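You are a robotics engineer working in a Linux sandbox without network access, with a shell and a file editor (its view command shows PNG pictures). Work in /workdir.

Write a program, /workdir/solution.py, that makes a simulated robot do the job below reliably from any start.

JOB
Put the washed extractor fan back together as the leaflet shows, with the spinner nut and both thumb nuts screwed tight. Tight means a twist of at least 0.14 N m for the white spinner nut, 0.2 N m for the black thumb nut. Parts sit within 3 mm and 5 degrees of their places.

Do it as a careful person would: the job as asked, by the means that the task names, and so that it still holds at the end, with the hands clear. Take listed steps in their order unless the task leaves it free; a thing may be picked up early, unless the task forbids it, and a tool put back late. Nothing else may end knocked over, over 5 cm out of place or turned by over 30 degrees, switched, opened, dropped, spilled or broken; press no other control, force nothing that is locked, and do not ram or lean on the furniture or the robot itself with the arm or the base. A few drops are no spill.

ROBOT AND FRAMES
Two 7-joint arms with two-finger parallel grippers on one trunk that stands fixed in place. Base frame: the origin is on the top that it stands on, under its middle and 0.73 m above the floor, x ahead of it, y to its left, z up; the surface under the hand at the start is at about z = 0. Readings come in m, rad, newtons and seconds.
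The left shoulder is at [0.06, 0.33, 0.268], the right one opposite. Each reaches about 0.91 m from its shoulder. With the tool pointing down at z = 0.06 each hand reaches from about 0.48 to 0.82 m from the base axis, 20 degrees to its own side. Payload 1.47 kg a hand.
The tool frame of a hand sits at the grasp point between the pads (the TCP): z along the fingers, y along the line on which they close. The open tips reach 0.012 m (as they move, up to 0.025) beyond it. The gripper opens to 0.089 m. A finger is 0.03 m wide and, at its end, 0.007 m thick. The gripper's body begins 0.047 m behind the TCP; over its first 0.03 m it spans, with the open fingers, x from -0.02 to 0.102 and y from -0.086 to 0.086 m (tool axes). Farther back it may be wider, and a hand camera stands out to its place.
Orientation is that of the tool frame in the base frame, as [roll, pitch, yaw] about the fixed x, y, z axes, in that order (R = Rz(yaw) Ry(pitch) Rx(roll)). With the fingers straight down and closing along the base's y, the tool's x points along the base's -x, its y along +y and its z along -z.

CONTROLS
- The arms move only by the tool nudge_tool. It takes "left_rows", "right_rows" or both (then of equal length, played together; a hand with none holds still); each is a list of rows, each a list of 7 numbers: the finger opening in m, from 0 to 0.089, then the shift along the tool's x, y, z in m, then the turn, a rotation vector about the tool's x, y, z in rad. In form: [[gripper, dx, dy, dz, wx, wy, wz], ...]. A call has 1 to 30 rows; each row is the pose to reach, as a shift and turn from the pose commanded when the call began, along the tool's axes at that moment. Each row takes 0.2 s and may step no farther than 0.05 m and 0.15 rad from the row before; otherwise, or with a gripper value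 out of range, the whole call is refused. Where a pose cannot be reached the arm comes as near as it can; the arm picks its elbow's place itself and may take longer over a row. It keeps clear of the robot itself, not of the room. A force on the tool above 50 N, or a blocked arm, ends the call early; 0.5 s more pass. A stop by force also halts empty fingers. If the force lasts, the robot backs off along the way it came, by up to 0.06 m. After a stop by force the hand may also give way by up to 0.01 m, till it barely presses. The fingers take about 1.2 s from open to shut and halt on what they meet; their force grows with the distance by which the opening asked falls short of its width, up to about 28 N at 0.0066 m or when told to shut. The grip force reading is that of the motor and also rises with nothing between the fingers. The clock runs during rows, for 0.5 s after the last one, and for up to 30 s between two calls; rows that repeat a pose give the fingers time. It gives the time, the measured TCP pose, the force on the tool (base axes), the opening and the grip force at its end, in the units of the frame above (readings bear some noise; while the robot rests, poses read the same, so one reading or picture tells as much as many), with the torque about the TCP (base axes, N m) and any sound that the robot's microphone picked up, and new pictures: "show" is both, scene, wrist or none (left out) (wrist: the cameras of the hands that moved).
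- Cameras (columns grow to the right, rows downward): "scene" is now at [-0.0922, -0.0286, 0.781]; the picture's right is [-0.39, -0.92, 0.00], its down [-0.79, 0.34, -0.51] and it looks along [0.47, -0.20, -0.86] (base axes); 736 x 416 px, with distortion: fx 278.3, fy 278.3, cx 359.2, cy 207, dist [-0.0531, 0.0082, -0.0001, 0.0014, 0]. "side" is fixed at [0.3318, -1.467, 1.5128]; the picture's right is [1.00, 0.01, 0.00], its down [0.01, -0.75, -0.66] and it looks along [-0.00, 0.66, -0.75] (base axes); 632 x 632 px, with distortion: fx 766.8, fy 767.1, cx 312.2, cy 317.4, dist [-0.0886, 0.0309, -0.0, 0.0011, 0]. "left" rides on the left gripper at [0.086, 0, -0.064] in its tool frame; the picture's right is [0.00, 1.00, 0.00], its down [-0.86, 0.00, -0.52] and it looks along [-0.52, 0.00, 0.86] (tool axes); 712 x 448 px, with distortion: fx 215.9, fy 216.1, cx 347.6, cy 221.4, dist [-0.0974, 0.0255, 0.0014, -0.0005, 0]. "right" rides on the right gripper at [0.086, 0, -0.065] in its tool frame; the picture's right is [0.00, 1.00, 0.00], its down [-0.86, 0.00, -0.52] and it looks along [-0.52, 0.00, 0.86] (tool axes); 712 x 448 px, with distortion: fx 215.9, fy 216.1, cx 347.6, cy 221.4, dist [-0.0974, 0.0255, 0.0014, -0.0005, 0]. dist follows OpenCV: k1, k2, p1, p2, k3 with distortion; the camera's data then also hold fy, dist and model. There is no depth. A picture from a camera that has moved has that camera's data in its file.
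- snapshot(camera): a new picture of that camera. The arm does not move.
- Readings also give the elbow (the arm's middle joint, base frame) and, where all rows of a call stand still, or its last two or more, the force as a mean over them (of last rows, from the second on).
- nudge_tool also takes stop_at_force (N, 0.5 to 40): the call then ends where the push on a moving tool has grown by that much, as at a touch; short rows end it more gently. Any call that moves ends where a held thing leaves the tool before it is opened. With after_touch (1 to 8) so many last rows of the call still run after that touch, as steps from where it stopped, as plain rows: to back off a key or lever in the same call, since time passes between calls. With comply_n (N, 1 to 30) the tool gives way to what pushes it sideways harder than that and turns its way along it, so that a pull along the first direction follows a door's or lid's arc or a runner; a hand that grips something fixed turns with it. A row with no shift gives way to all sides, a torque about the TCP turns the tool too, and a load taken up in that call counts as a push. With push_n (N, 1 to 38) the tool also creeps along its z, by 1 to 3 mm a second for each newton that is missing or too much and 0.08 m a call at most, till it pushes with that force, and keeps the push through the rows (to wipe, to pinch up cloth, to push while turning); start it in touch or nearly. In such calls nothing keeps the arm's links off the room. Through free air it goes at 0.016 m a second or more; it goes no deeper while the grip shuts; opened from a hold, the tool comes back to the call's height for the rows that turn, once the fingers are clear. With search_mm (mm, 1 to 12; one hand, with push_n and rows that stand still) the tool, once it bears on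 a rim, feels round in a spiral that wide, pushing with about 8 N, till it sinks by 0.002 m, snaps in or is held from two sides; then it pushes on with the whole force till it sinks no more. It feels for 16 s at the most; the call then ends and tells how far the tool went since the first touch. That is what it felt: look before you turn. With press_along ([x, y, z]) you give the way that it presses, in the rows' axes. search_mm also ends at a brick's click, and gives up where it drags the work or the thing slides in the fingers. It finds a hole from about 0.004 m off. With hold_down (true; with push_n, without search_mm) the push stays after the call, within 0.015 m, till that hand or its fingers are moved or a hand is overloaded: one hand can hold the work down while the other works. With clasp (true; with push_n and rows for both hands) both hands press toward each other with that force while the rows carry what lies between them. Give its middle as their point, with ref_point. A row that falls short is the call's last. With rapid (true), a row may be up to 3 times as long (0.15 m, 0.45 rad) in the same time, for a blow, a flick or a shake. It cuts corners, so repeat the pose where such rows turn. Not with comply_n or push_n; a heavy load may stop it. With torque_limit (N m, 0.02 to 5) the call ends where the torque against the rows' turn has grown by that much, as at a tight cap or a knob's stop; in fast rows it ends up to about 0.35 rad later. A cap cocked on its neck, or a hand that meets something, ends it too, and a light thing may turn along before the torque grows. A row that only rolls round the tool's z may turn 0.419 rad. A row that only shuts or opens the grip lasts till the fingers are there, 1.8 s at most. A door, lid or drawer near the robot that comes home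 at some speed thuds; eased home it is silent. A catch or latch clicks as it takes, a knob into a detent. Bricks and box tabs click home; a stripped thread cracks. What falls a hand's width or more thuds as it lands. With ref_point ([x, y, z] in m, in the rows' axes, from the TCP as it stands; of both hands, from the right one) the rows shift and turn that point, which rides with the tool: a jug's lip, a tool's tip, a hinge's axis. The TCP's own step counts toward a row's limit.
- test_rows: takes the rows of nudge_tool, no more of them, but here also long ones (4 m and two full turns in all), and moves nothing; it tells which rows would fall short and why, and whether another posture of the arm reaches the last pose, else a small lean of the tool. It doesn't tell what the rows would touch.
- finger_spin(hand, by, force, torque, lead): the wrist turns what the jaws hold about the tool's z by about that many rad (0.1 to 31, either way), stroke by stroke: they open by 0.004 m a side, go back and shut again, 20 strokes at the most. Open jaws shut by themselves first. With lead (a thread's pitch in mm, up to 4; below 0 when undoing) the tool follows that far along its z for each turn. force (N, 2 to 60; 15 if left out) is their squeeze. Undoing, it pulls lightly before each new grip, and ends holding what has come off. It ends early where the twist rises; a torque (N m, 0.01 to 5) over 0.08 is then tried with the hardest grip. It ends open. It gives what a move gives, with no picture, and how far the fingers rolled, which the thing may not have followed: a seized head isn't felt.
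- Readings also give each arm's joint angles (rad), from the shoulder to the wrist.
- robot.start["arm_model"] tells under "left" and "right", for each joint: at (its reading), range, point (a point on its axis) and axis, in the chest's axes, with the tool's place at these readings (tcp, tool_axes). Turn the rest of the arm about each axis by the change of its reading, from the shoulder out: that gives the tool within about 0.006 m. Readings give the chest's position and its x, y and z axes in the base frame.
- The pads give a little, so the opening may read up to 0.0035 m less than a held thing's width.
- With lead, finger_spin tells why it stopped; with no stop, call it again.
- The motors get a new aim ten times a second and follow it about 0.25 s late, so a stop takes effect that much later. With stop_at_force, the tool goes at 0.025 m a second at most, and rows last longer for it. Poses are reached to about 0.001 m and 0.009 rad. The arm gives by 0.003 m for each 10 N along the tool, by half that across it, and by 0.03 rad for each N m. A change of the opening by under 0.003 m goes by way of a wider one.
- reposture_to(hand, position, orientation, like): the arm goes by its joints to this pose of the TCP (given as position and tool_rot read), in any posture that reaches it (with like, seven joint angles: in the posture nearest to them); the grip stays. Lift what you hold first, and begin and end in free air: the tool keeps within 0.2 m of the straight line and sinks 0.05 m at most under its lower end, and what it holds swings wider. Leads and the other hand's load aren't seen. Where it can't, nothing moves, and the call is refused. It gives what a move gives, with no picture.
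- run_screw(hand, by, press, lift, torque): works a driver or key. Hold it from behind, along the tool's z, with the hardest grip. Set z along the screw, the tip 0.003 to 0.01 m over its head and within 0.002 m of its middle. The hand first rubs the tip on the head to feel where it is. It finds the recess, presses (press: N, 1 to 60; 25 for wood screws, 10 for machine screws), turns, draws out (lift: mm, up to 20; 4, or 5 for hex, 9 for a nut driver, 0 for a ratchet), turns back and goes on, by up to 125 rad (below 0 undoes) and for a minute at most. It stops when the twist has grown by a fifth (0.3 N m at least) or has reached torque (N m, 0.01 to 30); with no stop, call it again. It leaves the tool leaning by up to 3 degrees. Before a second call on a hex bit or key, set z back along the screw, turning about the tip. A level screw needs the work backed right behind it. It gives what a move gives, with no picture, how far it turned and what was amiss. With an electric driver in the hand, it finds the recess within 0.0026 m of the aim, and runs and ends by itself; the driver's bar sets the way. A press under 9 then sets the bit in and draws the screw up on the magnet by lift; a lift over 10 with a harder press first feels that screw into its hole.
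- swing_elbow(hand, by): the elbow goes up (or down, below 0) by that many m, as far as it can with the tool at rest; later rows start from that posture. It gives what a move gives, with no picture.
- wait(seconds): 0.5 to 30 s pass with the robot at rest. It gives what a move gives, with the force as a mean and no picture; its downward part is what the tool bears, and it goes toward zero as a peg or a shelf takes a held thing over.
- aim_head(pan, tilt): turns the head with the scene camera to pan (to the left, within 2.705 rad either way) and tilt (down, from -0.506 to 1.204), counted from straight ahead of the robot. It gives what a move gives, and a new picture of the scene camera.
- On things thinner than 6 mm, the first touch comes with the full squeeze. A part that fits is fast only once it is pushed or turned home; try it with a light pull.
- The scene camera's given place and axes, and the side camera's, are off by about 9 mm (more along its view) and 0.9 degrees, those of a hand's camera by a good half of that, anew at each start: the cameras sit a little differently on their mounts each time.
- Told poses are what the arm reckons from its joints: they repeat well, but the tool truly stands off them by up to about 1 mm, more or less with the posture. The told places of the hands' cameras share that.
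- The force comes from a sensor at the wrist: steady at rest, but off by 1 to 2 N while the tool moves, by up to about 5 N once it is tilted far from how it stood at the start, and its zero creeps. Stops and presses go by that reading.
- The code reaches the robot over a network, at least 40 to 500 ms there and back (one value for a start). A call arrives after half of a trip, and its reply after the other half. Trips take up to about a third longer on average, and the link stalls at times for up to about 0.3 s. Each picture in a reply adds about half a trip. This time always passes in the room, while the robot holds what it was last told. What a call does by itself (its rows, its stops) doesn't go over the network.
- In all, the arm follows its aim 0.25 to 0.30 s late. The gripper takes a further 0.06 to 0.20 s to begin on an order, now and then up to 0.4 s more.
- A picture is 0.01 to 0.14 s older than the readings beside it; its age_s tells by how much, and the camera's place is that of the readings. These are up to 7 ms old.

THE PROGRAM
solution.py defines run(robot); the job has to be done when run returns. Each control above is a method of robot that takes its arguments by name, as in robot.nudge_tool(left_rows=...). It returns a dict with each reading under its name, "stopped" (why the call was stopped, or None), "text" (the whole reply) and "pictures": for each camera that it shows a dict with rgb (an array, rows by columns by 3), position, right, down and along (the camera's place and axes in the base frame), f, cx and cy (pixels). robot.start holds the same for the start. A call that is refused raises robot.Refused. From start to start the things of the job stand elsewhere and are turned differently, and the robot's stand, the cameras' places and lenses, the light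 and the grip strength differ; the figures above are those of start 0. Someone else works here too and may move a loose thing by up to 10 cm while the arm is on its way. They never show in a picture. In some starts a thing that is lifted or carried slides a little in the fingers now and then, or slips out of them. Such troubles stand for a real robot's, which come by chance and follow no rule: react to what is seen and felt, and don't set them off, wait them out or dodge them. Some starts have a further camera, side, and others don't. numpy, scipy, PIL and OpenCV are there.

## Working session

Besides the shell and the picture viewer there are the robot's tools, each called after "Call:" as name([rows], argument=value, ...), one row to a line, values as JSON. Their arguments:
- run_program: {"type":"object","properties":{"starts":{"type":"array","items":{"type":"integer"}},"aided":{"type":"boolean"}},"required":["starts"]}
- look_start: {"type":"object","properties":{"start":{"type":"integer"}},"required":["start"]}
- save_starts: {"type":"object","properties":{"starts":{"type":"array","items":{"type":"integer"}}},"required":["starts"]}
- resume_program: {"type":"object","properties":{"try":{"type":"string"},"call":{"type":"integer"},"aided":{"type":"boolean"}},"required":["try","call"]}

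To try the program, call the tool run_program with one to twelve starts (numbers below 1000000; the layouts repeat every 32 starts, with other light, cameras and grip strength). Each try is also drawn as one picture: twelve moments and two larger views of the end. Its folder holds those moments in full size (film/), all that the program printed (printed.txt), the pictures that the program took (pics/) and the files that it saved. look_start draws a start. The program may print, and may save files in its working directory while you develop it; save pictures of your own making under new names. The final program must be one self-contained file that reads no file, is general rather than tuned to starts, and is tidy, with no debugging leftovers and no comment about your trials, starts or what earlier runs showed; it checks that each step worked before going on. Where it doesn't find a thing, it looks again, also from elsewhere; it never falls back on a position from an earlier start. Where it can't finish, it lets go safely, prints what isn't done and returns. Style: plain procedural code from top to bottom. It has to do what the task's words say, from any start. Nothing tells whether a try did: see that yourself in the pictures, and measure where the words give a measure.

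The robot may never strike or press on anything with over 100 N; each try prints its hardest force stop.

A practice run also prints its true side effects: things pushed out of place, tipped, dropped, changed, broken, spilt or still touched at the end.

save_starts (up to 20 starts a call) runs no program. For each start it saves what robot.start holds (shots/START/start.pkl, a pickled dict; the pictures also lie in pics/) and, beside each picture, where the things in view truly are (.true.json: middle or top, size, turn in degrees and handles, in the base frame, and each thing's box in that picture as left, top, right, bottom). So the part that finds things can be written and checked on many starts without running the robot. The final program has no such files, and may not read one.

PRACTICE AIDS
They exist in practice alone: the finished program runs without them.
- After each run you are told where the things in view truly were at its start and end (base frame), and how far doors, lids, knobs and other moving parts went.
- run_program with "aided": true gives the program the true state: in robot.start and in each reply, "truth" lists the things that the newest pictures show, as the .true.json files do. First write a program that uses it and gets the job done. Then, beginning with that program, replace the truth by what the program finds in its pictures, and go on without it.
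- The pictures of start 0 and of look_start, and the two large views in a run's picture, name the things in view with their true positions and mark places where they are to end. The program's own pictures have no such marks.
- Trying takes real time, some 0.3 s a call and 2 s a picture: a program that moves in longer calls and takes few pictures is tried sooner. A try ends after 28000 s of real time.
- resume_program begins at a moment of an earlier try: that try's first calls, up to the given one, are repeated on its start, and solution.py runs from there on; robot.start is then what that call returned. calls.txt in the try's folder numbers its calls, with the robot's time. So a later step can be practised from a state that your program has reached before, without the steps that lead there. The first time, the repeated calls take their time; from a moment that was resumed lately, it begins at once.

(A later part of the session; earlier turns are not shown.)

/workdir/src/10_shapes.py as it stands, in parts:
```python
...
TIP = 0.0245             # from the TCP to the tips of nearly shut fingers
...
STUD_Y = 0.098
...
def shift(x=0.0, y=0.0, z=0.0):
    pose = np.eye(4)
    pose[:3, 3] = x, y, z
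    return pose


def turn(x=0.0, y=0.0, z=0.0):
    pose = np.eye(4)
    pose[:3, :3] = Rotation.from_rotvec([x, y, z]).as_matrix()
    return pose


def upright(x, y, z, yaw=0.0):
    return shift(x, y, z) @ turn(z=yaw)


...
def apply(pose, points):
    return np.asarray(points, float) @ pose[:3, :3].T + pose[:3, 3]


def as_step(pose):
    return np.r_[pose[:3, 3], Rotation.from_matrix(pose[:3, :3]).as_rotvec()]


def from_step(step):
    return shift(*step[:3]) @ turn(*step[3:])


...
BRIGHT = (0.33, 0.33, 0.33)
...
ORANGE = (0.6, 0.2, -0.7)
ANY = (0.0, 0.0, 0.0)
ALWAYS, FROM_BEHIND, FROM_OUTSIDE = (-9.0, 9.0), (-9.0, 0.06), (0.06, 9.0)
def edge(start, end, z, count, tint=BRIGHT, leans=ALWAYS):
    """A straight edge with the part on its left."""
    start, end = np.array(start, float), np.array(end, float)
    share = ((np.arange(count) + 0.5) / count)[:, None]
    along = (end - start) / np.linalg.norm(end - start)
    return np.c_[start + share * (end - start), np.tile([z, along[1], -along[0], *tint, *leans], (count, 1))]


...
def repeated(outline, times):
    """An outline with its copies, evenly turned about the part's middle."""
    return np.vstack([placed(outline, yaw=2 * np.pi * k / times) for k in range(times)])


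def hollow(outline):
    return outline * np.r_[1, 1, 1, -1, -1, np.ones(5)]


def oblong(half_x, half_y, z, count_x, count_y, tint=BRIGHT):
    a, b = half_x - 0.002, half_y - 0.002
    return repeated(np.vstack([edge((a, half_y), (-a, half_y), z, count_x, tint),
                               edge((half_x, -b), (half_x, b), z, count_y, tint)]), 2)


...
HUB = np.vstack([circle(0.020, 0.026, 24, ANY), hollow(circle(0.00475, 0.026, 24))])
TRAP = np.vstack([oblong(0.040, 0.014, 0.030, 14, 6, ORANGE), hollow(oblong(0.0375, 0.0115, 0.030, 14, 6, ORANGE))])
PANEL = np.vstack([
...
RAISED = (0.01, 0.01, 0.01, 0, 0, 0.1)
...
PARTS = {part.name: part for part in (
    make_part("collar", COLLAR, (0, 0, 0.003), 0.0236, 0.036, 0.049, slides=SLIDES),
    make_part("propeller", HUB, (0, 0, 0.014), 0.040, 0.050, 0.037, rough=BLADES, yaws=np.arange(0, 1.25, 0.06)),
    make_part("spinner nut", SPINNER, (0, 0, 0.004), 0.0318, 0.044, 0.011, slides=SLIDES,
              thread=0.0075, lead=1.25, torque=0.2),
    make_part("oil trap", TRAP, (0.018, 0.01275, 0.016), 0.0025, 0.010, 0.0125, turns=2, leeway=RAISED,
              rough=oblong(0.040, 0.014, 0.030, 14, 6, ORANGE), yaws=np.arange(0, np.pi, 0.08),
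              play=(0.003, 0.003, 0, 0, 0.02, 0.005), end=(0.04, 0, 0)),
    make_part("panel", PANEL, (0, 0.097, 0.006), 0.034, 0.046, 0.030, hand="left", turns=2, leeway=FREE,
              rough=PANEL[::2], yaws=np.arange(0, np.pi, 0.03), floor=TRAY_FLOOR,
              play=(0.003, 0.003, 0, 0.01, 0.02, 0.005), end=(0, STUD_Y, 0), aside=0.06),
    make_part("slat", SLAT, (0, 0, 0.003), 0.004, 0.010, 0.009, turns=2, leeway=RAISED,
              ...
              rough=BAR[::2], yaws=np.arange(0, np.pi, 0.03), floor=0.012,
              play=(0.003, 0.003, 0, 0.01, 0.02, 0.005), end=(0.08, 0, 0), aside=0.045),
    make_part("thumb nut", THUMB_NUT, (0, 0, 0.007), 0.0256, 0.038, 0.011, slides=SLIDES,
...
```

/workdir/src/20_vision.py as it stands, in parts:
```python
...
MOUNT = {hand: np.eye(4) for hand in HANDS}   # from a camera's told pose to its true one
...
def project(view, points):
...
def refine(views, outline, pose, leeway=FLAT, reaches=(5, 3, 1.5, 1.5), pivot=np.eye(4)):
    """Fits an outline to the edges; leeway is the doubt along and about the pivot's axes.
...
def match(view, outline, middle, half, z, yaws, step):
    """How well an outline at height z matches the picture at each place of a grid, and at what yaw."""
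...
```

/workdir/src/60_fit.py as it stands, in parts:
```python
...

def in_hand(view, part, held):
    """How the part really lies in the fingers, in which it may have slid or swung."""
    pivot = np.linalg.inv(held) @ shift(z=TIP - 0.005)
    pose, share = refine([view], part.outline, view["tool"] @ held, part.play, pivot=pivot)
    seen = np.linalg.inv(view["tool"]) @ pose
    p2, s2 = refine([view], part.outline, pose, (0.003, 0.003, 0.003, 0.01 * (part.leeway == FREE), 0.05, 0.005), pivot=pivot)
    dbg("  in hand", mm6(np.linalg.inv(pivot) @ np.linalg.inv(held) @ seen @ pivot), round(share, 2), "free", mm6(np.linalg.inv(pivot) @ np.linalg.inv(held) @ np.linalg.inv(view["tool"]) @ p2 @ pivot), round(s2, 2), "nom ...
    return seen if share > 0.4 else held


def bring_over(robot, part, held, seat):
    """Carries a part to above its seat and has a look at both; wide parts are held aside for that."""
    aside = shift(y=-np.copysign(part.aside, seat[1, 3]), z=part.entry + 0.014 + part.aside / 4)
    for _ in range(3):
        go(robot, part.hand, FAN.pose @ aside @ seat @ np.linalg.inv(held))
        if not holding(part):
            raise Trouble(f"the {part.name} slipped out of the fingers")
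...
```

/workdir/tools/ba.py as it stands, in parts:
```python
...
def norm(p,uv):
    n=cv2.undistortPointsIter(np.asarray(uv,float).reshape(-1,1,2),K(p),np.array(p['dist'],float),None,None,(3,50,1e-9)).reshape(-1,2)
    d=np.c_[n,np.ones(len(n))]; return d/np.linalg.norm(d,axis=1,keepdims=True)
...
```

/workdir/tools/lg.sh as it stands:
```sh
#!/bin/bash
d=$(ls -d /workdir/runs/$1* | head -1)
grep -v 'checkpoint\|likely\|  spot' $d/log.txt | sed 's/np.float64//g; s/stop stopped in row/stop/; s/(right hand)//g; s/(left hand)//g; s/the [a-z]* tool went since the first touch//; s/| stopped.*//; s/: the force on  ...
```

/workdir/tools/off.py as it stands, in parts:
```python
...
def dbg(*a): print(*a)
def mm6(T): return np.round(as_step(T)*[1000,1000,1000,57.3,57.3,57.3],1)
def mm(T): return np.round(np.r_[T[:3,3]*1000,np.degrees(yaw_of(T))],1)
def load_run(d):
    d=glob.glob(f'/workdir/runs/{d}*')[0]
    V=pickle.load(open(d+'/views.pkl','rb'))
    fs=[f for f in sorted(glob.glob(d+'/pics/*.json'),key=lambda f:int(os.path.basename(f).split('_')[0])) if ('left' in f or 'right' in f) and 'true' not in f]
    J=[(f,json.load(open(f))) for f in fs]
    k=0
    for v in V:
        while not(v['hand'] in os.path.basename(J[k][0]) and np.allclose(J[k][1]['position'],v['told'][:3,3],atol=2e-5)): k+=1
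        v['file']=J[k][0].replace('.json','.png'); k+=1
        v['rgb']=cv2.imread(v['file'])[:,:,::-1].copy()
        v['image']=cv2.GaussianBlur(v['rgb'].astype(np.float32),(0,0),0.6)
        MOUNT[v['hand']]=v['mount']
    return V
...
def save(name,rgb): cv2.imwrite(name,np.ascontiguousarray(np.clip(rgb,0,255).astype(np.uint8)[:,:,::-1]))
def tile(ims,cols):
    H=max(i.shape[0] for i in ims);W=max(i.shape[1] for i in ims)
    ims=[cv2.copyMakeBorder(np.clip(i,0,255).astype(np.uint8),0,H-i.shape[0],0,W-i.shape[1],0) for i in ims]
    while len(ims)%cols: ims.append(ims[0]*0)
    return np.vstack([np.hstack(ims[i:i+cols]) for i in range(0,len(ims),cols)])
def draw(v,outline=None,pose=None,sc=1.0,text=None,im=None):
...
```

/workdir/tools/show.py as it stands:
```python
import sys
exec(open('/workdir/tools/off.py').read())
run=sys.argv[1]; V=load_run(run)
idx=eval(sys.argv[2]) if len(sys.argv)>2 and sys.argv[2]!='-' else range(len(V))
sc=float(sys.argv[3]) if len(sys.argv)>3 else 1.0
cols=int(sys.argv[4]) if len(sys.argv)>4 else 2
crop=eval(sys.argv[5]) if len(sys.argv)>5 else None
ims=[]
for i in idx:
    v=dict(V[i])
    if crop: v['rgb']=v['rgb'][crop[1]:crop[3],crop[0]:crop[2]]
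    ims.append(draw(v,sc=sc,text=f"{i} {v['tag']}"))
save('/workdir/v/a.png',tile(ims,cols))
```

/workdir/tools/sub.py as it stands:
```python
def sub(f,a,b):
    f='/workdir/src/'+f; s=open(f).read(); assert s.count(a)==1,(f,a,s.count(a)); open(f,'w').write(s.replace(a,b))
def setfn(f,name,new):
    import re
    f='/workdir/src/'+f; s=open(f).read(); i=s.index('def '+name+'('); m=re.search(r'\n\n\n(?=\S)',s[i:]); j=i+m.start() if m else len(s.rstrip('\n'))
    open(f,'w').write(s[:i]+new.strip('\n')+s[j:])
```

```bash
cd /workdir && tools/lg.sh 027_start19 230 | sed -n '1,75p' | grep -v "spun\|track\|turned\|pulled"
```

```text
[54 c30 v12] frame right [329.3 100.8 0. -0.1] [-2.3 -3. 4.2 -0.4 -0.4 0.7]
[54 c30 v12] INSTALL collar 0
[66 c35 v14] choice 0.24 [398.4 -47.9 2. -89.9] [5. 0. -27.5 0. 0. 0.] of 142
[71 c37 v15] hover [398.4 -48.2 4.5 -89.9] 0.5 truth [([398,-49],[4,16],143.0,0)]
[76 c40 v15] shut [398. -52.5 31.5 -89.8] F[0.1 0. 0.4] gap 23.6
[82 c43 v16] in hand [-0.3 -0.4 0. -0. 0. 0.] 0.82 free [-3.4 -0.2 2.7 -0. -1.9 -0.] 1.0 nominal [329.5 101. 91.1 -0.2] truth [([330,100],[91,103],233.0,0)] gap 0.0236
[86 c45 v16] lowered 48.8 [333.9 99.8 104.3 -0.2] F[0.1 -0.3 0.1] gap 23.6 stop 3 force
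[90 c46 v16] pushed 29.9 [333.3 100. 85.4 -0.2] F[-0.9 2.5 0.] gap 23.6
[94 c47 v16] pushed 21.5 [333.3 100.1 77. 0.] F[-3. 1.2 1.4] gap 23.6
[96 c48 v16] pushed 15.6 [333.3 100.3 71.1 0.] F[-3.3 1.7 1.4] gap 23.6
[99 c49 v16] pushed 10.8 [333.3 100.2 66.3 0.] F[-2.9 2. 1.6] gap 23.6
[100 c50 v16] pushed 7.7 [333.2 100.2 63.2 0.] F[-3. 1.7 1.5] gap 23.6
[102 c51 v16] pushed 4.9 [333.3 100.2 60.4 0.] F[-3.1 1.6 1.5] gap 23.6
[104 c52 v16] pushed 1.7 [333.3 100.4 57.2 0.1] F[-3.2 1.7 1.6] gap 23.6
[107 c55 v17] check [-3. 0.3 -4.1 0. 0. 0.] 0.67 truth [([329,100],[28,40],220.0,0)]
[107 c55 v17] INSTALL propeller 0
[113 c58 v18] choice 0.59 [264. -113.9 2.3 -15.] [0. 0. -38.5 0. 0. 0.] of 141
[116 c60 v19] hover [264.3 -114.1 4.8 -15.] 0.88 truth [([266,-115],[4,30],0.0,0)]
[122 c63 v19] shut [264.4 -114.2 43. -15.1] F[-0.4 -1. 3.6] gap 38.4
[128 c66 v20] in hand [-1.6 -0.1 -0. 0. -0. 0.] 0.7 free [-1.3 -0.1 -0.1 -0. -0.8 0.] 0.79 nominal [329.9 99.7 89.9 -0.2] truth [([332,100],[91,117],16.0,0)] gap 0.0384
[132 c69 v20] lowered 36.4 [331.5 101.4 115.4 0.3] F[-0.5 0.1 0.] gap 38.4 stop 4 force
[136 c70 v20] pushed 25.8 [330.9 101.1 104.8 0.3] F[-0.9 -1.3 2.9] gap 38.4
[139 c71 v20] pushed 25.8 [330.9 101.1 104.8 0.3] F[-0.9 -1.2 3.1] gap 38.4
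[146 c72 v20] searched -0.4 [330.4 100.5 78.6 0.3] F[0.1 -0.3 1.] gap 38.4 stop 3 : it sank and bears again,or i : [-0.0007,-0.0005,-0.0259] 
[149 c75 v21] check [0.1 0.2 -0.9 0. 0. 0.] 0.62 truth [([332,101],[40,66],17.0,0)]
[149 c75 v21] INSTALL spinner nut 0
[156 c78 v22] choice 0.0 [521.1 -335. 2.5 -60.] [0. 0. -28.5 0. 0. 0.] of 567
[161 c80 v23] hover [521.4 -334.2 0.1 -60.] 0.63 truth [([520,-334],[0,20],27.0,0)]
[166 c83 v23] shut [522. -334. 28.8 -60.1] F[0.1 0. 0.2] gap 32.0
[173 c87 v24] in hand [-1.5 0.1 0. 0. -0. -0.] 0.6 free [-1.9 0.2 0.4 0. -4.7 0.] 0.74 nominal [328.4 100. 91. 45.9] truth [([328,98],[91,111],124.0,0)] gap 0.0312
[176 c89 v24] lowered 8.1 [330.1 101.9 102.9 45.9] F[-0.3 -0.5 -0.7] gap 31.2 stop 4 force
[362 c100 v25] check [-0.5 0.2 -0.5 0. 0. -0.] 0.83 truth [([329,100],[66,87],108.0,0)]
[362 c100 v25] INSTALL oil trap 0
[370 c103 v26] choice 0.0 [391.3 -283.8 2.6 -49.7] [18. -12.7 -40.5 0. 0. 0.] of 2
[374 c105 v27] hover [391.3 -283.8 2.4 -49.6] 0.0 truth [([400,-313],[4,34],221.0,0)]
[376 c107 v28] TROUBLE the oil trap is no longer where it was [411.9 -289.4 175.3 -49.7] F[0.5 -0.1 0.] gap 9.2 [([400,-313],[4,34],221.0,0)]
[376 c107 v28] INSTALL oil trap 1
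[381 c110 v29] choice 0.0 [400.2 -312.7 2.2 -49.1] [18. -12.7 -40.5 0. 0. 0.] of 2
[385 c112 v30] hover [400.2 -312.7 2.8 -49.] 0.57 truth [([400,-313],[4,34],221.0,0)]
[391 c115 v30] shut [421.9 -318. 44.6 -48.8] F[0.3 0. -0.1] gap 2.7
[399 c119 v31] in hand [0.5 0.5 0. 0. 1. -0.2] 0.5 free [-0. 0.4 -0.3 0. 1.2 -0.2] 0.46 nominal [196.3 100.8 69.6 89.9] truth [([197,99],[69,100],0.0,0)] gap 0.0027
[403 c122 v31] lowered 0.2 [183.1 118.9 84.8 89.9] F[0.2 0.1 0.9] gap 2.7 stop 5 force
[406 c125 v32] check [-0.4 0.2 -2.1 -0.5 -1.9 -0.2] 0.72 truth [([196,99],[44,74],0.0,0)]
[444 c147 v42] frame left [328.4 99.4 0. 179.6] [2.4 -1.3 3.5 -0.2 0. 0.3]
[444 c147 v42] INSTALL panel 0
[454 c150 v43] choice 0.18 [306.7 353.4 4.6 -0.4] [0. -97. -30.5 0. 0. 0.] of 1
[460 c152 v44] hover [306.8 353.7 3.8 -0.4] 0.76 truth [([308,354],[4,27],0.0,0)]
[465 c155 v44] shut [307.3 450.6 34.5 -0.3] F[0.5 -0.1 -0.1] gap 34.0
[474 c159 v45] in hand [6.2 -0.2 -0. -0.2 -0.1 1.4] 0.3 free [6.4 -1.1 3.9 -1.6 -0. 1.4] 0.31 nominal [327.8 159.6 144.3 179.4] truth [([318,159],[123,180],180.0,7)] gap 0.034
[479 c162 v45] lowered 34.3 [327.9 2.1 148.6 179.5] F[0.2 -0.1 -1.4] gap 34.0 stop 3 force
[483 c163 v45] pushed 30.9 [328. 2.3 144.1 179.6] F[-0.1 -1.2 1.2] gap 34.0
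[487 c164 v45] pushed 30.9 [328. 2.6 143.9 179.6] F[-0.1 -0.6 2.7] gap 34.0
[504 c165 v45] searched 28.9 [328.9 3.7 143.7 178.] F[-0.9 -0.6 5.3] gap 34.0 : [0.001,0.001,-0.0002]
[507 c166 v45] pushed 29.1 [330.1 4. 143.6 178.] F[-0.6 0.5 2.8] gap 34.0
[524 c167 v45] searched 29.2 [327.7 3.2 143.5 178.8] F[0.9 -0.6 2.5] gap 34.0 : [-0.0021,-0.0009,-0.0002]
[526 c169 v46] TROUBLE the panel does not go into its place [326.9 3.9 173.3 178.] F[0.1 0. -1.5] gap 34.0 [([321,101],[131,179],178.0,6)]
[526 c169 v46] INSTALL panel 1
[527 c171 v47] in hand [3.1 -0.7 -0. -0.8 -3.3 0.8] 0.32 free [9.9 -0.6 -0.5 -0.1 -6.3 0.2] 0.68 nominal [330.3 160. 142.7 178.7] truth [([321,160],[131,179],179.0,6)] gap 0.034
[533 c175 v47] lowered 29.2 [327.9 1.8 143.5 179.2] F[0.4 -0.4 0.4] gap 34.0 stop 3 force
```

```bash
cd /workdir
python3 tools/show.py 027_start1/ "[13,14,17,20]" 1.2 2 2>/dev/null || (sed -i "s#glob.glob(f'/workdir/runs/{d}\*')\[0\]#sorted(glob.glob(f'/workdir/runs/{d}*'))[0]#" tools/off.py; python3 tools/show.py 027_start1 "[13,14,17,20]" 1.2 2); grep -n "^## \(40\|41\|57\) " -A12 runs/027_start1/calls_full.txt | grep "##\|right_pos\|force\|stop" | cut -c1-200; tail -42 runs/027_start1/calls_full.txt | cut -c1-250 | head -12; grep -c REFUSED runs/027_start1/calls_full.txt;  grep REFUSED runs/027_start1/calls_full.txt | cut -c1-250 | head -3
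```

```text
459:## 40 nudge_tool {'right_rows': '1 rows, last [ 0.036  -0.0001 -0.0001  0.0081 -0.      0.     -0.0013]'} 
463-left_ft_force: [0.2, 0.2, 0.1]
466-left_grip_force: 0.0
469-right_position: [0.2081, -0.2445, 0.0604]
471-right_ft_force: [-1.0, -0.8, -0.2]
481:## 41 nudge_tool {'right_rows': '7 rows, last [ 0.036  -0.      0.      0.032   0.0006 -0.      0.0006]', 'stop_at_force': 4.0} 
485-left_ft_force: [0.1, 0.3, 0.1]
488-left_grip_force: 0.1
491-right_position: [0.1996, -0.2447, 0.035]
493-right_ft_force: [-1.0, -0.7, -0.4]
634:## 57 nudge_tool {'right_rows': '7 rows, last [ 0.036  -0.0001  0.0001  0.032  -0.0005 -0.0005 -0.0004]', 'stop_at_force': 4.0} 
638-left_ft_force: [0.1, 0.2, 0.2]
641-left_grip_force: 0.1
644-right_position: [0.1962, -0.2345, 0.0418]
646-right_ft_force: [-0.1, -1.4, 0.5]
left_ft_force: [-0.1, -0.1, -0.1]
left_moment: [0.02, -0.01, 0.0]
left_finger_gap: 0.0889
left_grip_force: 0.1
left_joint angles: [-0.981, -0.424, -0.316, 2.279, -0.131, 1.271, 0.12]
left_elbow: [0.0048, 0.277, 0.556]
right_position: [0.1727, -0.2072, 0.0701]
right_tool_rot: [3.142, 0.601, 2.046]
right_ft_force: [1.6, -1.3, -1.1]
right_moment: [0.1, 0.16, -0.07]
right_finger_gap: 0.0224
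right_grip_force: 28.0
0
```

View /workdir/v/a.png

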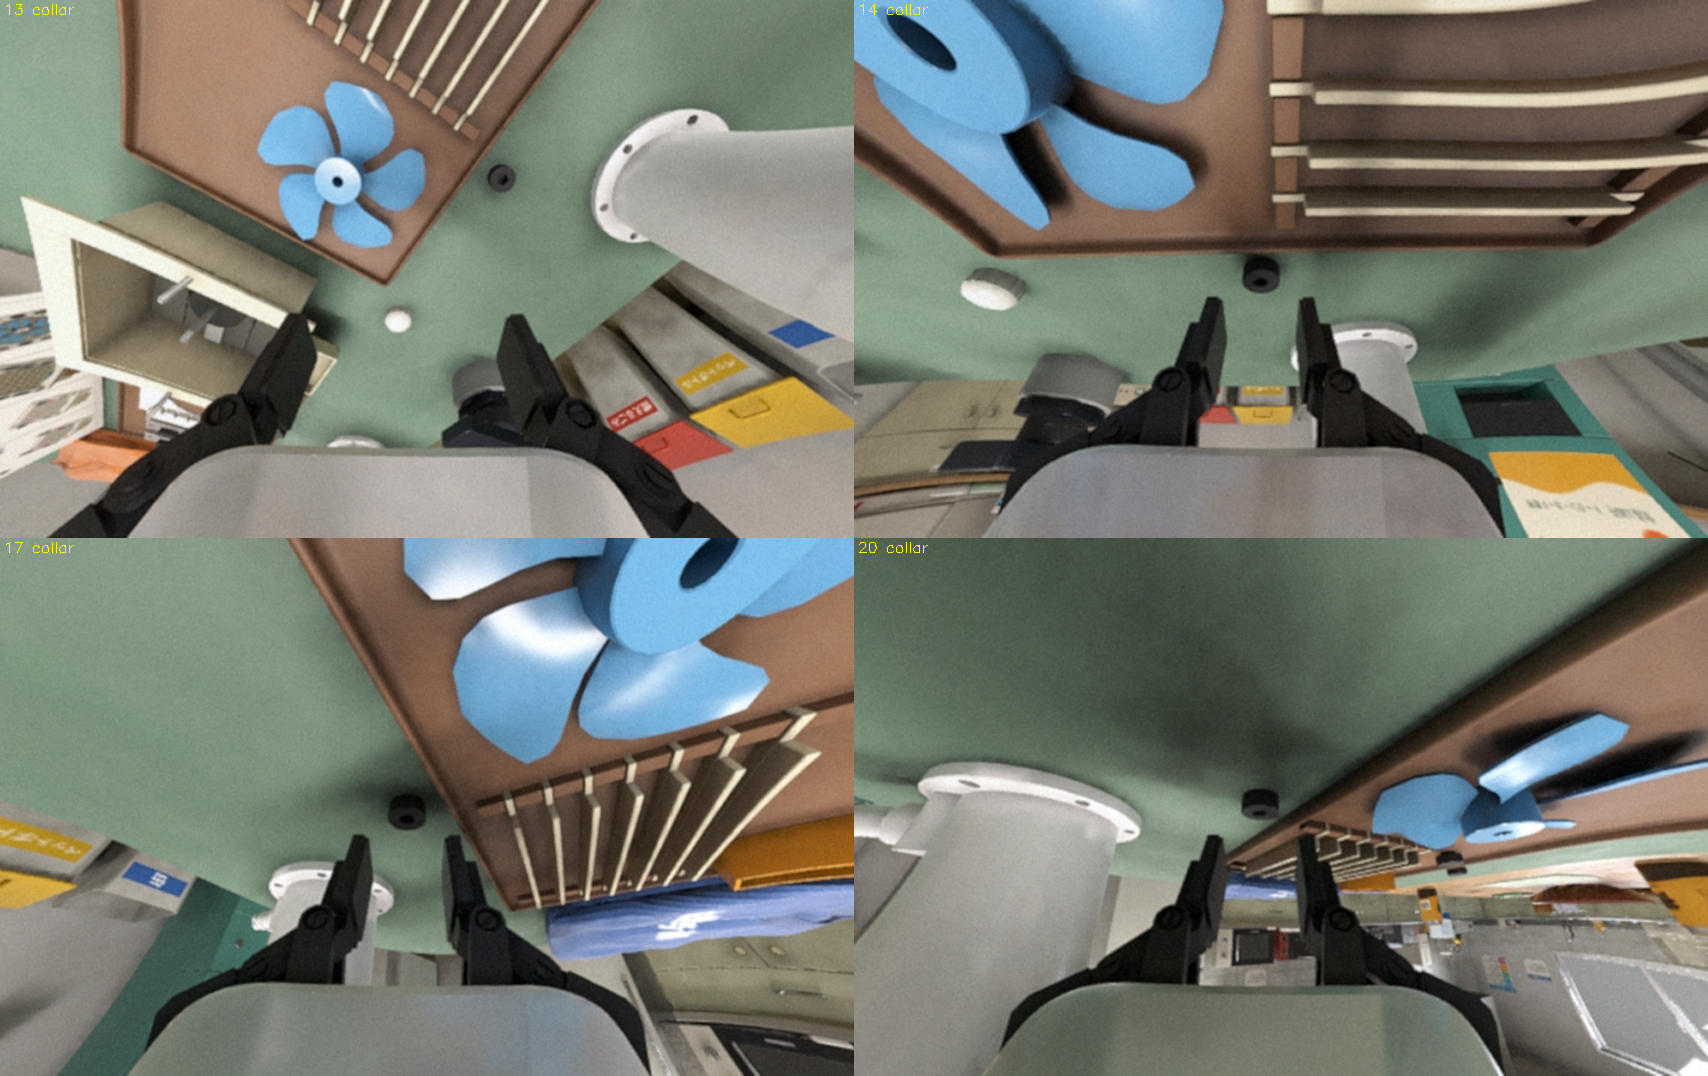

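```bash
cd /workdir && grep "likely oil\|spot oil" runs/027_start12/log.txt | sed 's/np.float64//g' | cut -c1-200 | head -30; grep -n "^## 15[5-9] " -A16 runs/027_start19/calls_full.txt | grep "##\|left_pos\|left_ft\|left_mom\|left_finger\|stop\|sound\|hear" | cut -c1-150 | paste - - - - - | cut -c1-330; python3 tools/show.py 027_start19 "[45,47]" 1.2 2; python3 - <<'EOF'
import json,glob
for f in sorted(glob.glob('/workdir/runs/027_start19/pics/*true*'))[:3]: print(f)
EOF
ls runs/027_start19/pics | tail -5
```

```text
[375 c119 v29] likely oil trap [((0.82), [66.6, -524.7]), ((0.61), [225.6, -344.7]), ((0.6), [216.0, -361.6]), ((0.59), [181.4, -341.8])]
[383 c121 v30]   spot oil trap 0.7 [  63.9 -528.6    2.    74.5] 0.48 0.0
[383 c121 v30]   spot oil trap 0.44 [ 189.3 -566.1  -30.6   90.7] 0.29 0.0
[383 c121 v30]   spot oil trap 0.43 [ 168.2 -639.8    2.5   89.3] 0.2 0.0
[383 c121 v30]   spot oil trap 0.42 [  58.7 -546.6    4.1   74.7] 0.26 0.0
[383 c121 v30]   spot oil trap 0.42 [ 189.  -582.2  -29.9   90.7] 0.25 0.0
[383 c121 v30]   spot oil trap 0.42 [ 191.  -610.2  -32.5   90.3] 0.21 0.0
[383 c121 v30]   spot oil trap 0.42 [  67.3 -514.2    5.5   74.5] 0.3 0.0
[383 c121 v30]   spot oil trap 0.38 [ 187.9 -548.3  -28.8   89.9] 0.29 0.0
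[386 c123 v31]   spot oil trap 0.32 [ 218.5 -349.5    1.3 -179.7] 0.24 0.0
[408 c139 v39] likely oil trap [((0.87), [64.6, -527.8]), ((0.67), [80.2, -530.3]), ((0.6), [68.0, -514.3]), ((0.59), [192.5, -656.1])]
[416 c142 v40]   spot oil trap 0.7 [  63.9 -528.7    2.7   74.6] 0.45 0.0
[416 c142 v40]   spot oil trap 0.44 [ 192.  -611.3  -34.1   90. ] 0.2 0.0
[416 c142 v40]   spot oil trap 0.44 [ 189.4 -658.4  -30.5   89.8] 0.24 0.0
[416 c142 v40]   spot oil trap 0.43 [ 193.3 -563.2  -35.9   89.8] 0.2 0.0
[416 c142 v40]   spot oil trap 0.42 [  58.8 -545.7    5.2   74.8] 0.28 0.0
[416 c142 v40]   spot oil trap 0.41 [ 192.8 -593.2  -35.4   90. ] 0.2 0.0
[416 c142 v40]   spot oil trap 0.41 [  68.3 -511.6    4.6   74.6] 0.19 0.0
[416 c142 v40]   spot oil trap 0.36 [ 196.6 -535.7  -40.9   90.1] 0.2 0.0
[418 c144 v41]   spot oil trap 0.74 [  64.3 -528.3    1.4   74.5] 0.46 0.0
[418 c144 v41]   spot oil trap 0.47 [ 185.1 -655.3  -25.    89.9] 0.25 0.0
[418 c144 v41]   spot oil trap 0.44 [ 189.1 -611.9  -32.1   90.8] 0.2 0.0
[418 c144 v41]   spot oil trap 0.43 [  68.8 -512.3    2.2   74.7] 0.26 0.0
[418 c144 v41]   spot oil trap 0.42 [ 183.9 -566.6  -23.2   90.3] 0.2 0.0
[418 c144 v41]   spot oil trap 0.42 [  59.6 -545.9    1.5   74.8] 0.26 0.0
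[418 c144 v41]   spot oil trap 0.41 [ 185.9 -586.2  -26.6   89.3] 0.2 0.0
[418 c144 v41]   spot oil trap 0.39 [ 184.3 -549.4  -23.7   89.8] 0.22 0.0
[439 c160 v49] likely oil trap [((0.81), [64.4, -528.9]), ((0.7), [56.6, -546.9]), ((0.64), [87.9, -524.1]), ((0.54), [67.9, -515.8])]
[448 c163 v50]   spot oil trap 0.73 [  64.9 -528.4    1.3   74.4] 0.4 0.0
[448 c163 v50]   spot oil trap 0.45 [ 187.  -564.6  -26.    90.3] 0.26 0.0
2426:## 155 nudge_tool {'left_rows': '1 rows, last [ 0.  0.  0.  0.  0. -0. -0.]'} 	2428-left_position: [0.3073, 0.4506, 0.0345]	2430-left_ft_force: [0.5, -0.1, -0.1]	2432-left_moment: [0.19, 0.05, 0.01]	2433-left_finger_gap: 0.034
2450:## 156 nudge_tool {'left_rows': '3 rows, last [ 0.    0.    0.   -0.04 -0.    0.    0.  ]'} 	2452-left_position: [0.3071, 0.4508, 0.0744]	2454-left_ft_force: [0.2, -0.2, -1.4]	2455-left_moment: [0.18, 0.02, 0.01]	2456-left_finger_gap: 0.034
2472:## 157 nudge_tool {'left_rows': '20 rows, last [ 0.      0.0281  0.219  -0.1004  0.0002 -0.0007  2.0264]'} 	2474-left_position: [0.334, 0.2316, 0.1755]	2476-left_ft_force: [0.3, 0.0, -1.6]	2477-left_moment: [-0.05, -0.1, 0.0]	2478-left_finger_gap: 0.034
2494:## 158 nudge_tool {'left_rows': '9 rows, last [ 0.      0.1542 -0.07    0.0002 -0.0004 -0.0007  1.1157]'} 	2496-left_position: [0.3268, 0.0627, 0.175]	2498-left_ft_force: [0.2, 0.1, -1.6]	2499-left_moment: [-0.14, -0.01, 0.0]	2500-left_finger_gap: 0.034
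2516:## 159 snapshot {'camera': 'left'} 	2518-## 160 nudge_tool {'left_rows': '5 rows, last [ 0.     -0.0006 -0.0603  0.0235 -0.0004 -0.0002 -0.0002]'} 	2520-left_position: [0.3271, 0.0016, 0.1524]	2522-left_ft_force: [0.1, 0.1, -1.7]	2523-left_moment: [-0.14, -0.01, 0.01]
2524-left_finger_gap: 0.034				
243_left.png
245_left.json
245_left.png
255_left.json
255_left.png
```

View /workdir/v/a.png

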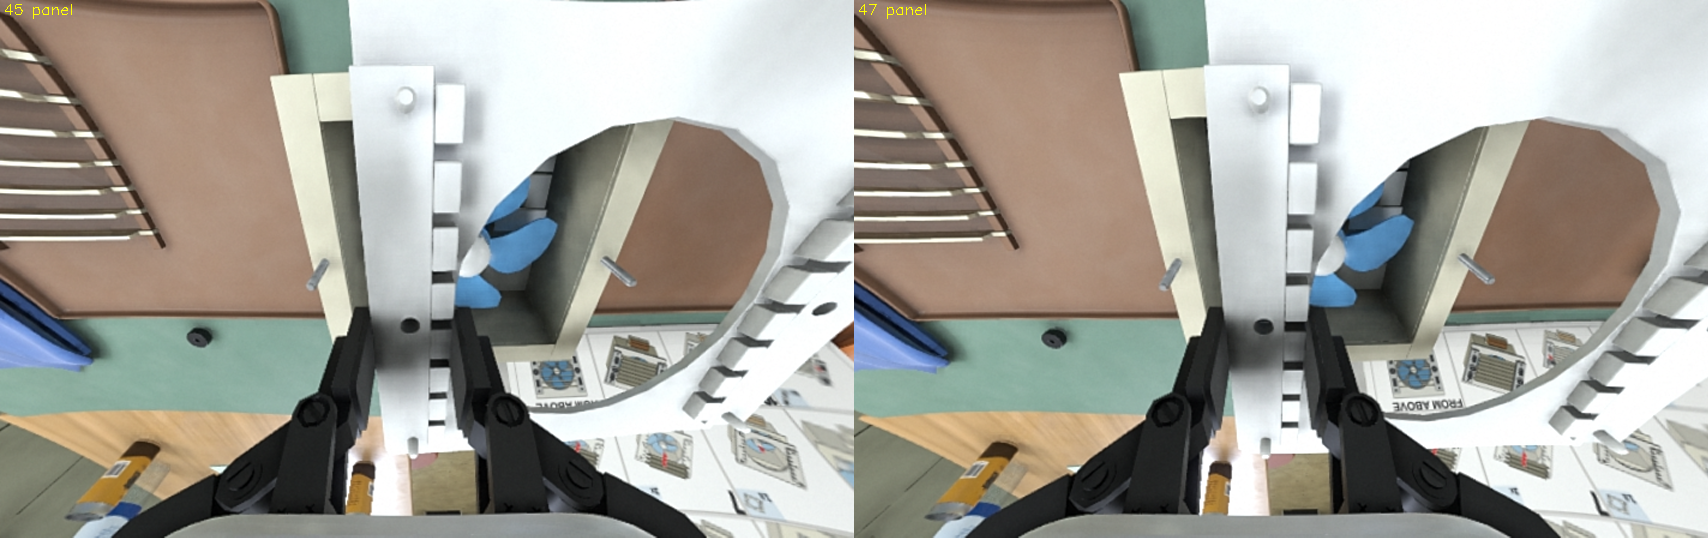

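```bash
cd /workdir && cat > /tmp/t1.py <<'EOF'
exec(open('/workdir/tools/off.py').read())
ims=[]
for run,i,P in (('027_start12',30,upright(.0645,-.5275,0,np.radians(74.8))),('027_start12',55,upright(.0645,-.5272,0,np.radians(74.8))),('027_start12',56,upright(.195,-.2015,.0703,np.pi/2)),('027_start19',29,upright(.4002,-.3127,.004,np.radians(-49))),('027_start19',30,upright(.4002,-.3127,.004,np.radians(-49))),('027_start19',31,upright(.1963,.1008,.0696,np.pi/2))):
    V=load_run(run); v=V[i]; MOUNT[v['hand']]=v['mount']
    c=project(v,apply(P,[0,0,.03])).astype(int)
    P2,s=refine([v],TRAP,P,RAISED); print(mm(P2),s, refine([v],TRAP[:40],P,RAISED)[1], refine([v],TRAP[40:],P,RAISED)[1])
    sc=4
    im=draw(v,TRAP,P,sc=sc)[max(c[1]-75,0)*sc:(c[1]+65)*sc,(c[0]-65)*sc:(c[0]+65)*sc]; ims.append(im)
save('/workdir/v/a.png',tile(ims,3))
EOF
python3 /tmp/t1.py
```

```text
[  63.9 -528.6    2.2   74.5] 0.45 0.95 0.55
[  64.8 -526.6   -1.    74.7] 0.6607142857142857 1.0 0.75
[ 193.1 -198.2   71.2   89.6] 0.44 0.5384615384615384 0.36363636363636365
[ 400.2 -312.7    1.6  -49.1] 0.65 0.925 0.575
[ 399.6 -312.1    2.9  -48.6] 0.84 0.8333333333333334 1.0
[196.2 102.1  70.8  89.5] 0.4444444444444444 0.5714285714285714 0.3333333333333333
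```

View /workdir/v/a.png

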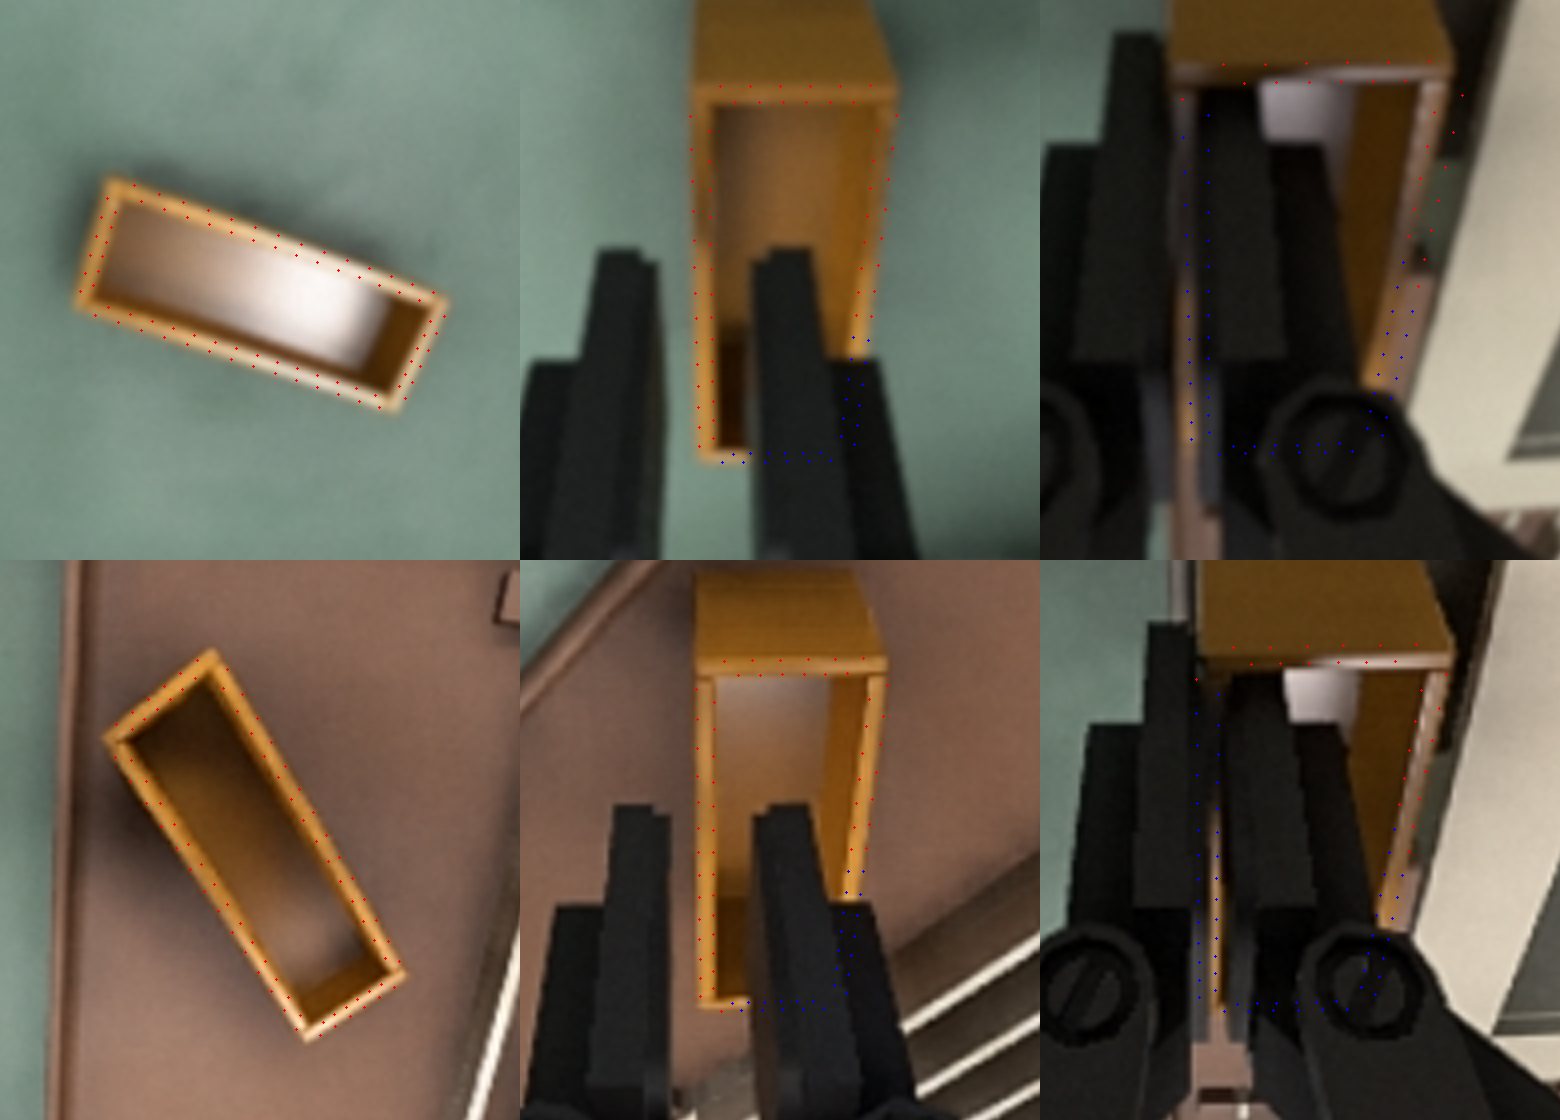

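```bash
cd /workdir && cat > /tmp/ed.py <<'EOF'
exec(open('/workdir/tools/sub.py').read())
sub('10_shapes.py','''def oblong(half_x, half_y, z, count_x, count_y, tint=BRIGHT):
    a, b = half_x - 0.002, half_y - 0.002
    return repeated(np.vstack([edge((a, half_y), (-a, half_y), z, count_x, tint),
                               edge((half_x, -b), (half_x, b), z, count_y, tint)]), 2)''','''def oblong(half_x, half_y, z, count_x, count_y, tint=BRIGHT, leans=ALWAYS):
    a, b = half_x - 0.002, half_y - 0.002
    return repeated(np.vstack([edge((a, half_y), (-a, half_y), z, count_x, tint, leans),
                               edge((half_x, -b), (half_x, b), z, count_y, tint, leans)]), 2)''')
sub('10_shapes.py','''TRAP = np.vstack([oblong(0.040, 0.014, 0.030, 14, 6, ORANGE), hollow(oblong(0.0375, 0.0115, 0.030, 14, 6, ORANGE))])''',
'''TRAP = np.vstack([oblong(0.040, 0.014, 0.030, 16, 8, ORANGE, FROM_BEHIND), oblong(0.040, 0.014, 0, 16, 8, ORANGE, FROM_OUTSIDE),
                  hollow(oblong(0.0375, 0.0115, 0.030, 6, 4, ANY))])''')
sub('10_shapes.py','''play=(0.003, 0.003, 0, 0, 0.02, 0.005), end=(0.04, 0, 0))''','''play=(0.003, 0.003, 0.001, 0, 0.02, 0.005), end=(0.04, 0, 0))''')
sub('10_shapes.py','''play=(0.003, 0.003, 0, 0.01, 0.02, 0.005), end=(0, STUD_Y''','''play=(0.003, 0.003, 0.003, 0.01, 0.02, 0.005), end=(0, STUD_Y''')
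sub('10_shapes.py','''play=(0.003, 0.003, 0, 0.01, 0.02, 0.005), end=(0.08, 0''','''play=(0.003, 0.003, 0.003, 0.01, 0.02, 0.005), end=(0.08, 0''')
setfn('60_fit.py','in_hand','''
def in_hand(view, part, held):
    """How the part really lies in the fingers, in which it may have slid or swung."""
    pivot = np.linalg.inv(held) @ shift(z=TIP - 0.005)
    fits = []
    for x in np.arange(-0.012, 0.0121, 0.003):
        for pitch in np.arange(-0.15, 0.16, 0.05) if part.turns == 2 else (0.0,):
            start = view["tool"] @ held @ pivot @ shift(x) @ turn(y=pitch) @ np.linalg.inv(pivot)
            pose, share = refine([view], part.outline, start, part.play, (5, 2.5, 1.5), pivot)
            seen = np.linalg.inv(view["tool"]) @ pose
            slid = as_step(np.linalg.inv(held @ pivot) @ seen @ pivot)
            fits.append((share - 6 * np.linalg.norm(slid[:3]) - 0.8 * abs(slid[4]), share, seen, slid))
    _, share, seen, slid = max(fits, key=lambda fit: fit[0])
    dbg("  in hand", mm6(from_step(slid)), round(share, 2), "nominal", mm(view["tool"] @ held), "truth", tr(part.name, view["tool"] @ seen), "gap", gap_of(part.hand))
    return seen if share > 0.4 else held
''')
EOF
python3 /tmp/ed.py; cat > /tmp/t1.py <<'EOF'
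exec(open('/workdir/tools/off.py').read())
import re,time
def tr(*a): return ''
def gap_of(h): return 0
for run in ('026_start4','027_start12','027_start19','027_start3'):
    V=load_run(run); print(run)
    hold=None
    for l in open(f'/workdir/runs/{run}/log.txt'):
        m=re.match(r'\[\d+ c\d+ v(\d+)\]\s+in hand.*nominal \[([^\]]*)\] truth (.*) gap',l)
        if not m: continue
        v=V[int(m[1])]; MOUNT[v['hand']]=v['mount']; part=PARTS[v['tag']]
        n=np.array(m[2].split(),float); P=upright(*n[:3]/1000,np.radians(n[3]))
        t=time.time(); print(m[1],v['tag'],m[3],end=' '); in_hand(v,part,np.linalg.inv(v['tool'])@P)
print(time.time()-t)
EOF
python3 /tmp/t1.py | sed 's/  */ /g; s/truth gap 0//' | cut -c1-200
```

```text
026_start4
2 spinner nut [([328, -202], [90, 110], 24.0, 0)] in hand [-3.6 0.7 0. -0. 0. 0. ] 0.63 nominal [ 328.9 -201.1 89.4 45.8] 
6 oil trap [([195, -202], [70, 100], 180.0, 0)] in hand [-2.7 -0.4 0. -0. 0.3 0.1] 0.97 nominal [ 195.8 -201.4 69.6 89.9] 
7 oil trap [([196, -200], [70, 101], 180.0, 1)] in hand [ 0. -0. 0.1 -0. 0.6 0.2] 0.97 nominal [ 196.5 -201.9 70.1 89.9] 
8 oil trap [([196, -200], [70, 101], 180.0, 1)] in hand [-0.1 -0. -0.1 0. 0.9 -0.1] 0.97 nominal [ 196.1 -201.8 70. 89.7] 
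9 oil trap [([196, -200], [70, 101], 180.0, 1)] in hand [-0.2 -0.2 0.5 -0. 0.7 0.1] 0.97 nominal [ 196.5 -201.4 70.5 90. ] 
23 panel [([329, -259], [144, 167], 0.0, 0)] in hand [-0.3 -0.8 0.7 -0.1 -0.2 -0.1] 0.71 nominal [ 330.2 -259.4 144.7 -0.1] 
27 slat [([397, -198], [112, 132], 0.0, 0)] in hand [ 0.6 0.2 -0. -0. 0. 0.4] 0.77 nominal [ 396.9 -198.6 112.4 -90.3] 
31 slat [([373, -199], [111, 131], 0.0, 0)] in hand [ 0.5 0.5 0.1 -0. -8.6 0.3] 0.87 nominal [ 372.8 -200.4 110.7 -90. ] 
35 slat [([348, -201], [112, 131], 0.0, 0)] in hand [ 0.7 0. -0. -0. 0. 0.1] 0.88 nominal [ 348.3 -200.9 111.8 -90.1] 
39 slat [([328, -199], [111, 130], 0.0, 0)] in hand [-0.5 0.8 -0. 0. 0. -0.3] 0.73 nominal [ 328.3 -199.9 110.9 -90. ] 
43 slat [([306, -199], [111, 131], 0.0, 0)] in hand [ 0.4 -0.3 -0. -0. 0. 0.4] 0.77 nominal [ 305.7 -200.1 111.2 -89.7] 
47 slat [([286, -200], [113, 132], 0.0, 0)] in hand [1.8 0.5 0.1 0. 2.9 0.1] 0.86 nominal [ 286.5 -200.4 113.3 -90. ] 
51 slat [([261, -200], [111, 130], 0.0, 0)] in hand [-0. 0. 0. 0. 0. 0.2] 0.92 nominal [ 260.9 -201. 111.4 -90. ] 
55 clamp bar [([325, -298], [129, 149], 0.0, 1)] in hand [-0.3 -1. -0.8 0.1 0.8 0.1] 0.84 nominal [ 326.2 -298. 129.2 -0.3] 
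027_start12
20 collar [([330, -200], [91, 103], -67.0, 0)] in hand [-0.2 -0.1 -0. -0. 0. -0. ] 0.54 nominal [ 329.6 -200.1 90.7 0.2] 
24 propeller [([329, -198], [90, 117], 75.0, 0)] in hand [-1.1 0.2 0. 0. 0. 0. ] 0.7 nominal [ 328.7 -199.9 91.1 0. ] 
28 spinner nut [([328, -202], [91, 111], 242.0, 0)] in hand [-2.3 -0.7 -0. 0. -0. -0. ] 0.58 nominal [ 329.4 -200.3 91.1 45.9] 
56 oil trap [([195, -202], [70, 100], 0.0, 0)] in hand [ 0.1 -1.8 -0.7 0.1 -1.2 0.8] 0.69 nominal [ 195. -201.1 70.3 90. ] 
70 panel [([330, -260], [145, 169], 0.0, 0)] in hand [ 0.1 0.4 0.1 -0.4 -0.3 0. ] 0.76 nominal [ 329.9 -260.9 144.9 0. ] 
74 slat [([394, -201], [112, 131], 0.0, 0)] in hand [-0.1 0.8 0. -0. 0. 0. ] 0.58 nominal [ 394.5 -200.5 112. -90. ] 
78 slat [([371, -200], [112, 131], 1.0, 0)] in hand [ 0.1 0.5 0. 0. -2.9 -0.1] 0.76 nominal [ 371.7 -199.4 111.7 -89.4] 
82 slat [([350, -200], [112, 132], 0.0, 0)] in hand [ 0. 1.4 0. 0. -2.9 -0.2] 0.9 nominal [ 350.9 -199.8 112.4 -89.7] 
86 slat [([328, -199], [110, 130], 1.0, 0)] in hand [ 3.5 0.8 0. 0. 0. -0. ] 0.83 nominal [ 328.8 -199.1 110.8 -89.3] 
93 slat [([306, -200], [118, 137], 1.0, 0)] in hand [ 0.6 1.1 -0. 0. 2.9 0.2] 0.69 nominal [ 306.7 -199.9 114.2 -89.3] 
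97 slat [([283, -201], [111, 131], 1.0, 0)] in hand [ 0.9 0.6 -0. 0. 2.9 0.2] 0.69 nominal [ 283.6 -200.5 111.6 -89.4] 
102 slat [([262, -201], [112, 131], 1.0, 0)] in hand [-0.4 1.6 0. -0. 0. -0.8] 0.69 nominal [ 262.3 -201.3 112.8 -89.1] 
106 clamp bar [([328, -252], [139, 155], 1.0, 0)] in hand [-0.2 0.4 0.4 -0.2 -0.6 0. ] 0.87 nominal [ 327.6 -252.8 139.4 0.6] 
110 clamp bar [([328, -149], [139, 155], 0.0, 0)] in hand [ 0.1 0.9 0.4 -0. -0.4 0.1] 0.78 nominal [ 328.1 -148.8 139. 0.3] 
114 thumb nut [([329, -300], [127, 143], -88.0, 1)] in hand [-0.7 -1.8 0. -0. -0. -0. ] 0.6 nominal [ 330.4 -299.6 128.2 46.2] 
118 thumb nut [([328, -298], [102, 117], 240.0, 0)] in hand [-0.7 -0.9 -0. 0. 0. -0. ] 0.63 nominal [ 327.6 -102.3 128. 46.2] 
027_start19
16 collar [([330, 100], [91, 103], 233.0, 0)] in hand [-0.4 -0.4 0. 0. -0. -0. ] 0.86 nominal [329.5 101. 91.1 -0.2] 
20 propeller [([332, 100], [91, 117], 16.0, 0)] in hand [-1.6 -0.1 0. 0. 0. -0. ] 0.72 nominal [329.9 99.7 89.9 -0.2] 
24 spinner nut [([328, 98], [91, 111], 124.0, 0)] in hand [-1.5 0.1 -0. 0. 0. -0. ] 0.63 nominal [328.4 100. 91. 45.9] 
31 oil trap [([197, 99], [69, 100], 0.0, 0)] in hand [-0.6 0.2 -0.6 0. -0.8 0.4] 0.79 nominal [196.3 100.8 69.6 89.9] 
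45 panel [([318, 159], [123, 180], 180.0, 7)] in hand [11.2 0. -0.5 0.1 1.7 1.8] 0.46 nominal [327.8 159.6 144.3 179.4] 
47 panel [([321, 160], [131, 179], 179.0, 6)] in hand [ 9.9 -0.5 -0.7 -0.1 -6.6 0.2] 0.68 nominal [330.3 160. 142.7 178.7] 
49 panel [([318, 160], [131, 178], 181.0, 6)] in hand [10.3 0.2 -1.2 0.2 -6.1 0.4] 0.7 nominal [ 327.5 159.7 142.3 -179.5] 
51 panel [([318, 159], [131, 177], 181.0, 6)] in hand [10.4 -0.4 -1.1 0.2 -6.1 0.4] 0.71 nominal [ 327.2 159.7 141.5 -179.5] 
53 panel [([319, 158], [132, 179], 180.0, 6)] in hand [10.2 0.3 -0.2 -0. -6.1 0.3] 0.7 nominal [ 328.6 158.2 143.9 -179.9] 
027_start3
15 collar [([329, -199], [90, 102], 90.0, 0)] in hand [ 0.9 -0.6 0. 0. 0. -0. ] 0.7 nominal [ 329.3 -199. 90.4 -0.2] 
19 propeller [([331, -197], [91, 117], 61.0, 0)] in hand [ 0.7 -1.1 -0. -0. 0. 0. ] 0.67 nominal [ 329.9 -198.8 91.2 -0.2] 
0.21954679489135742
```

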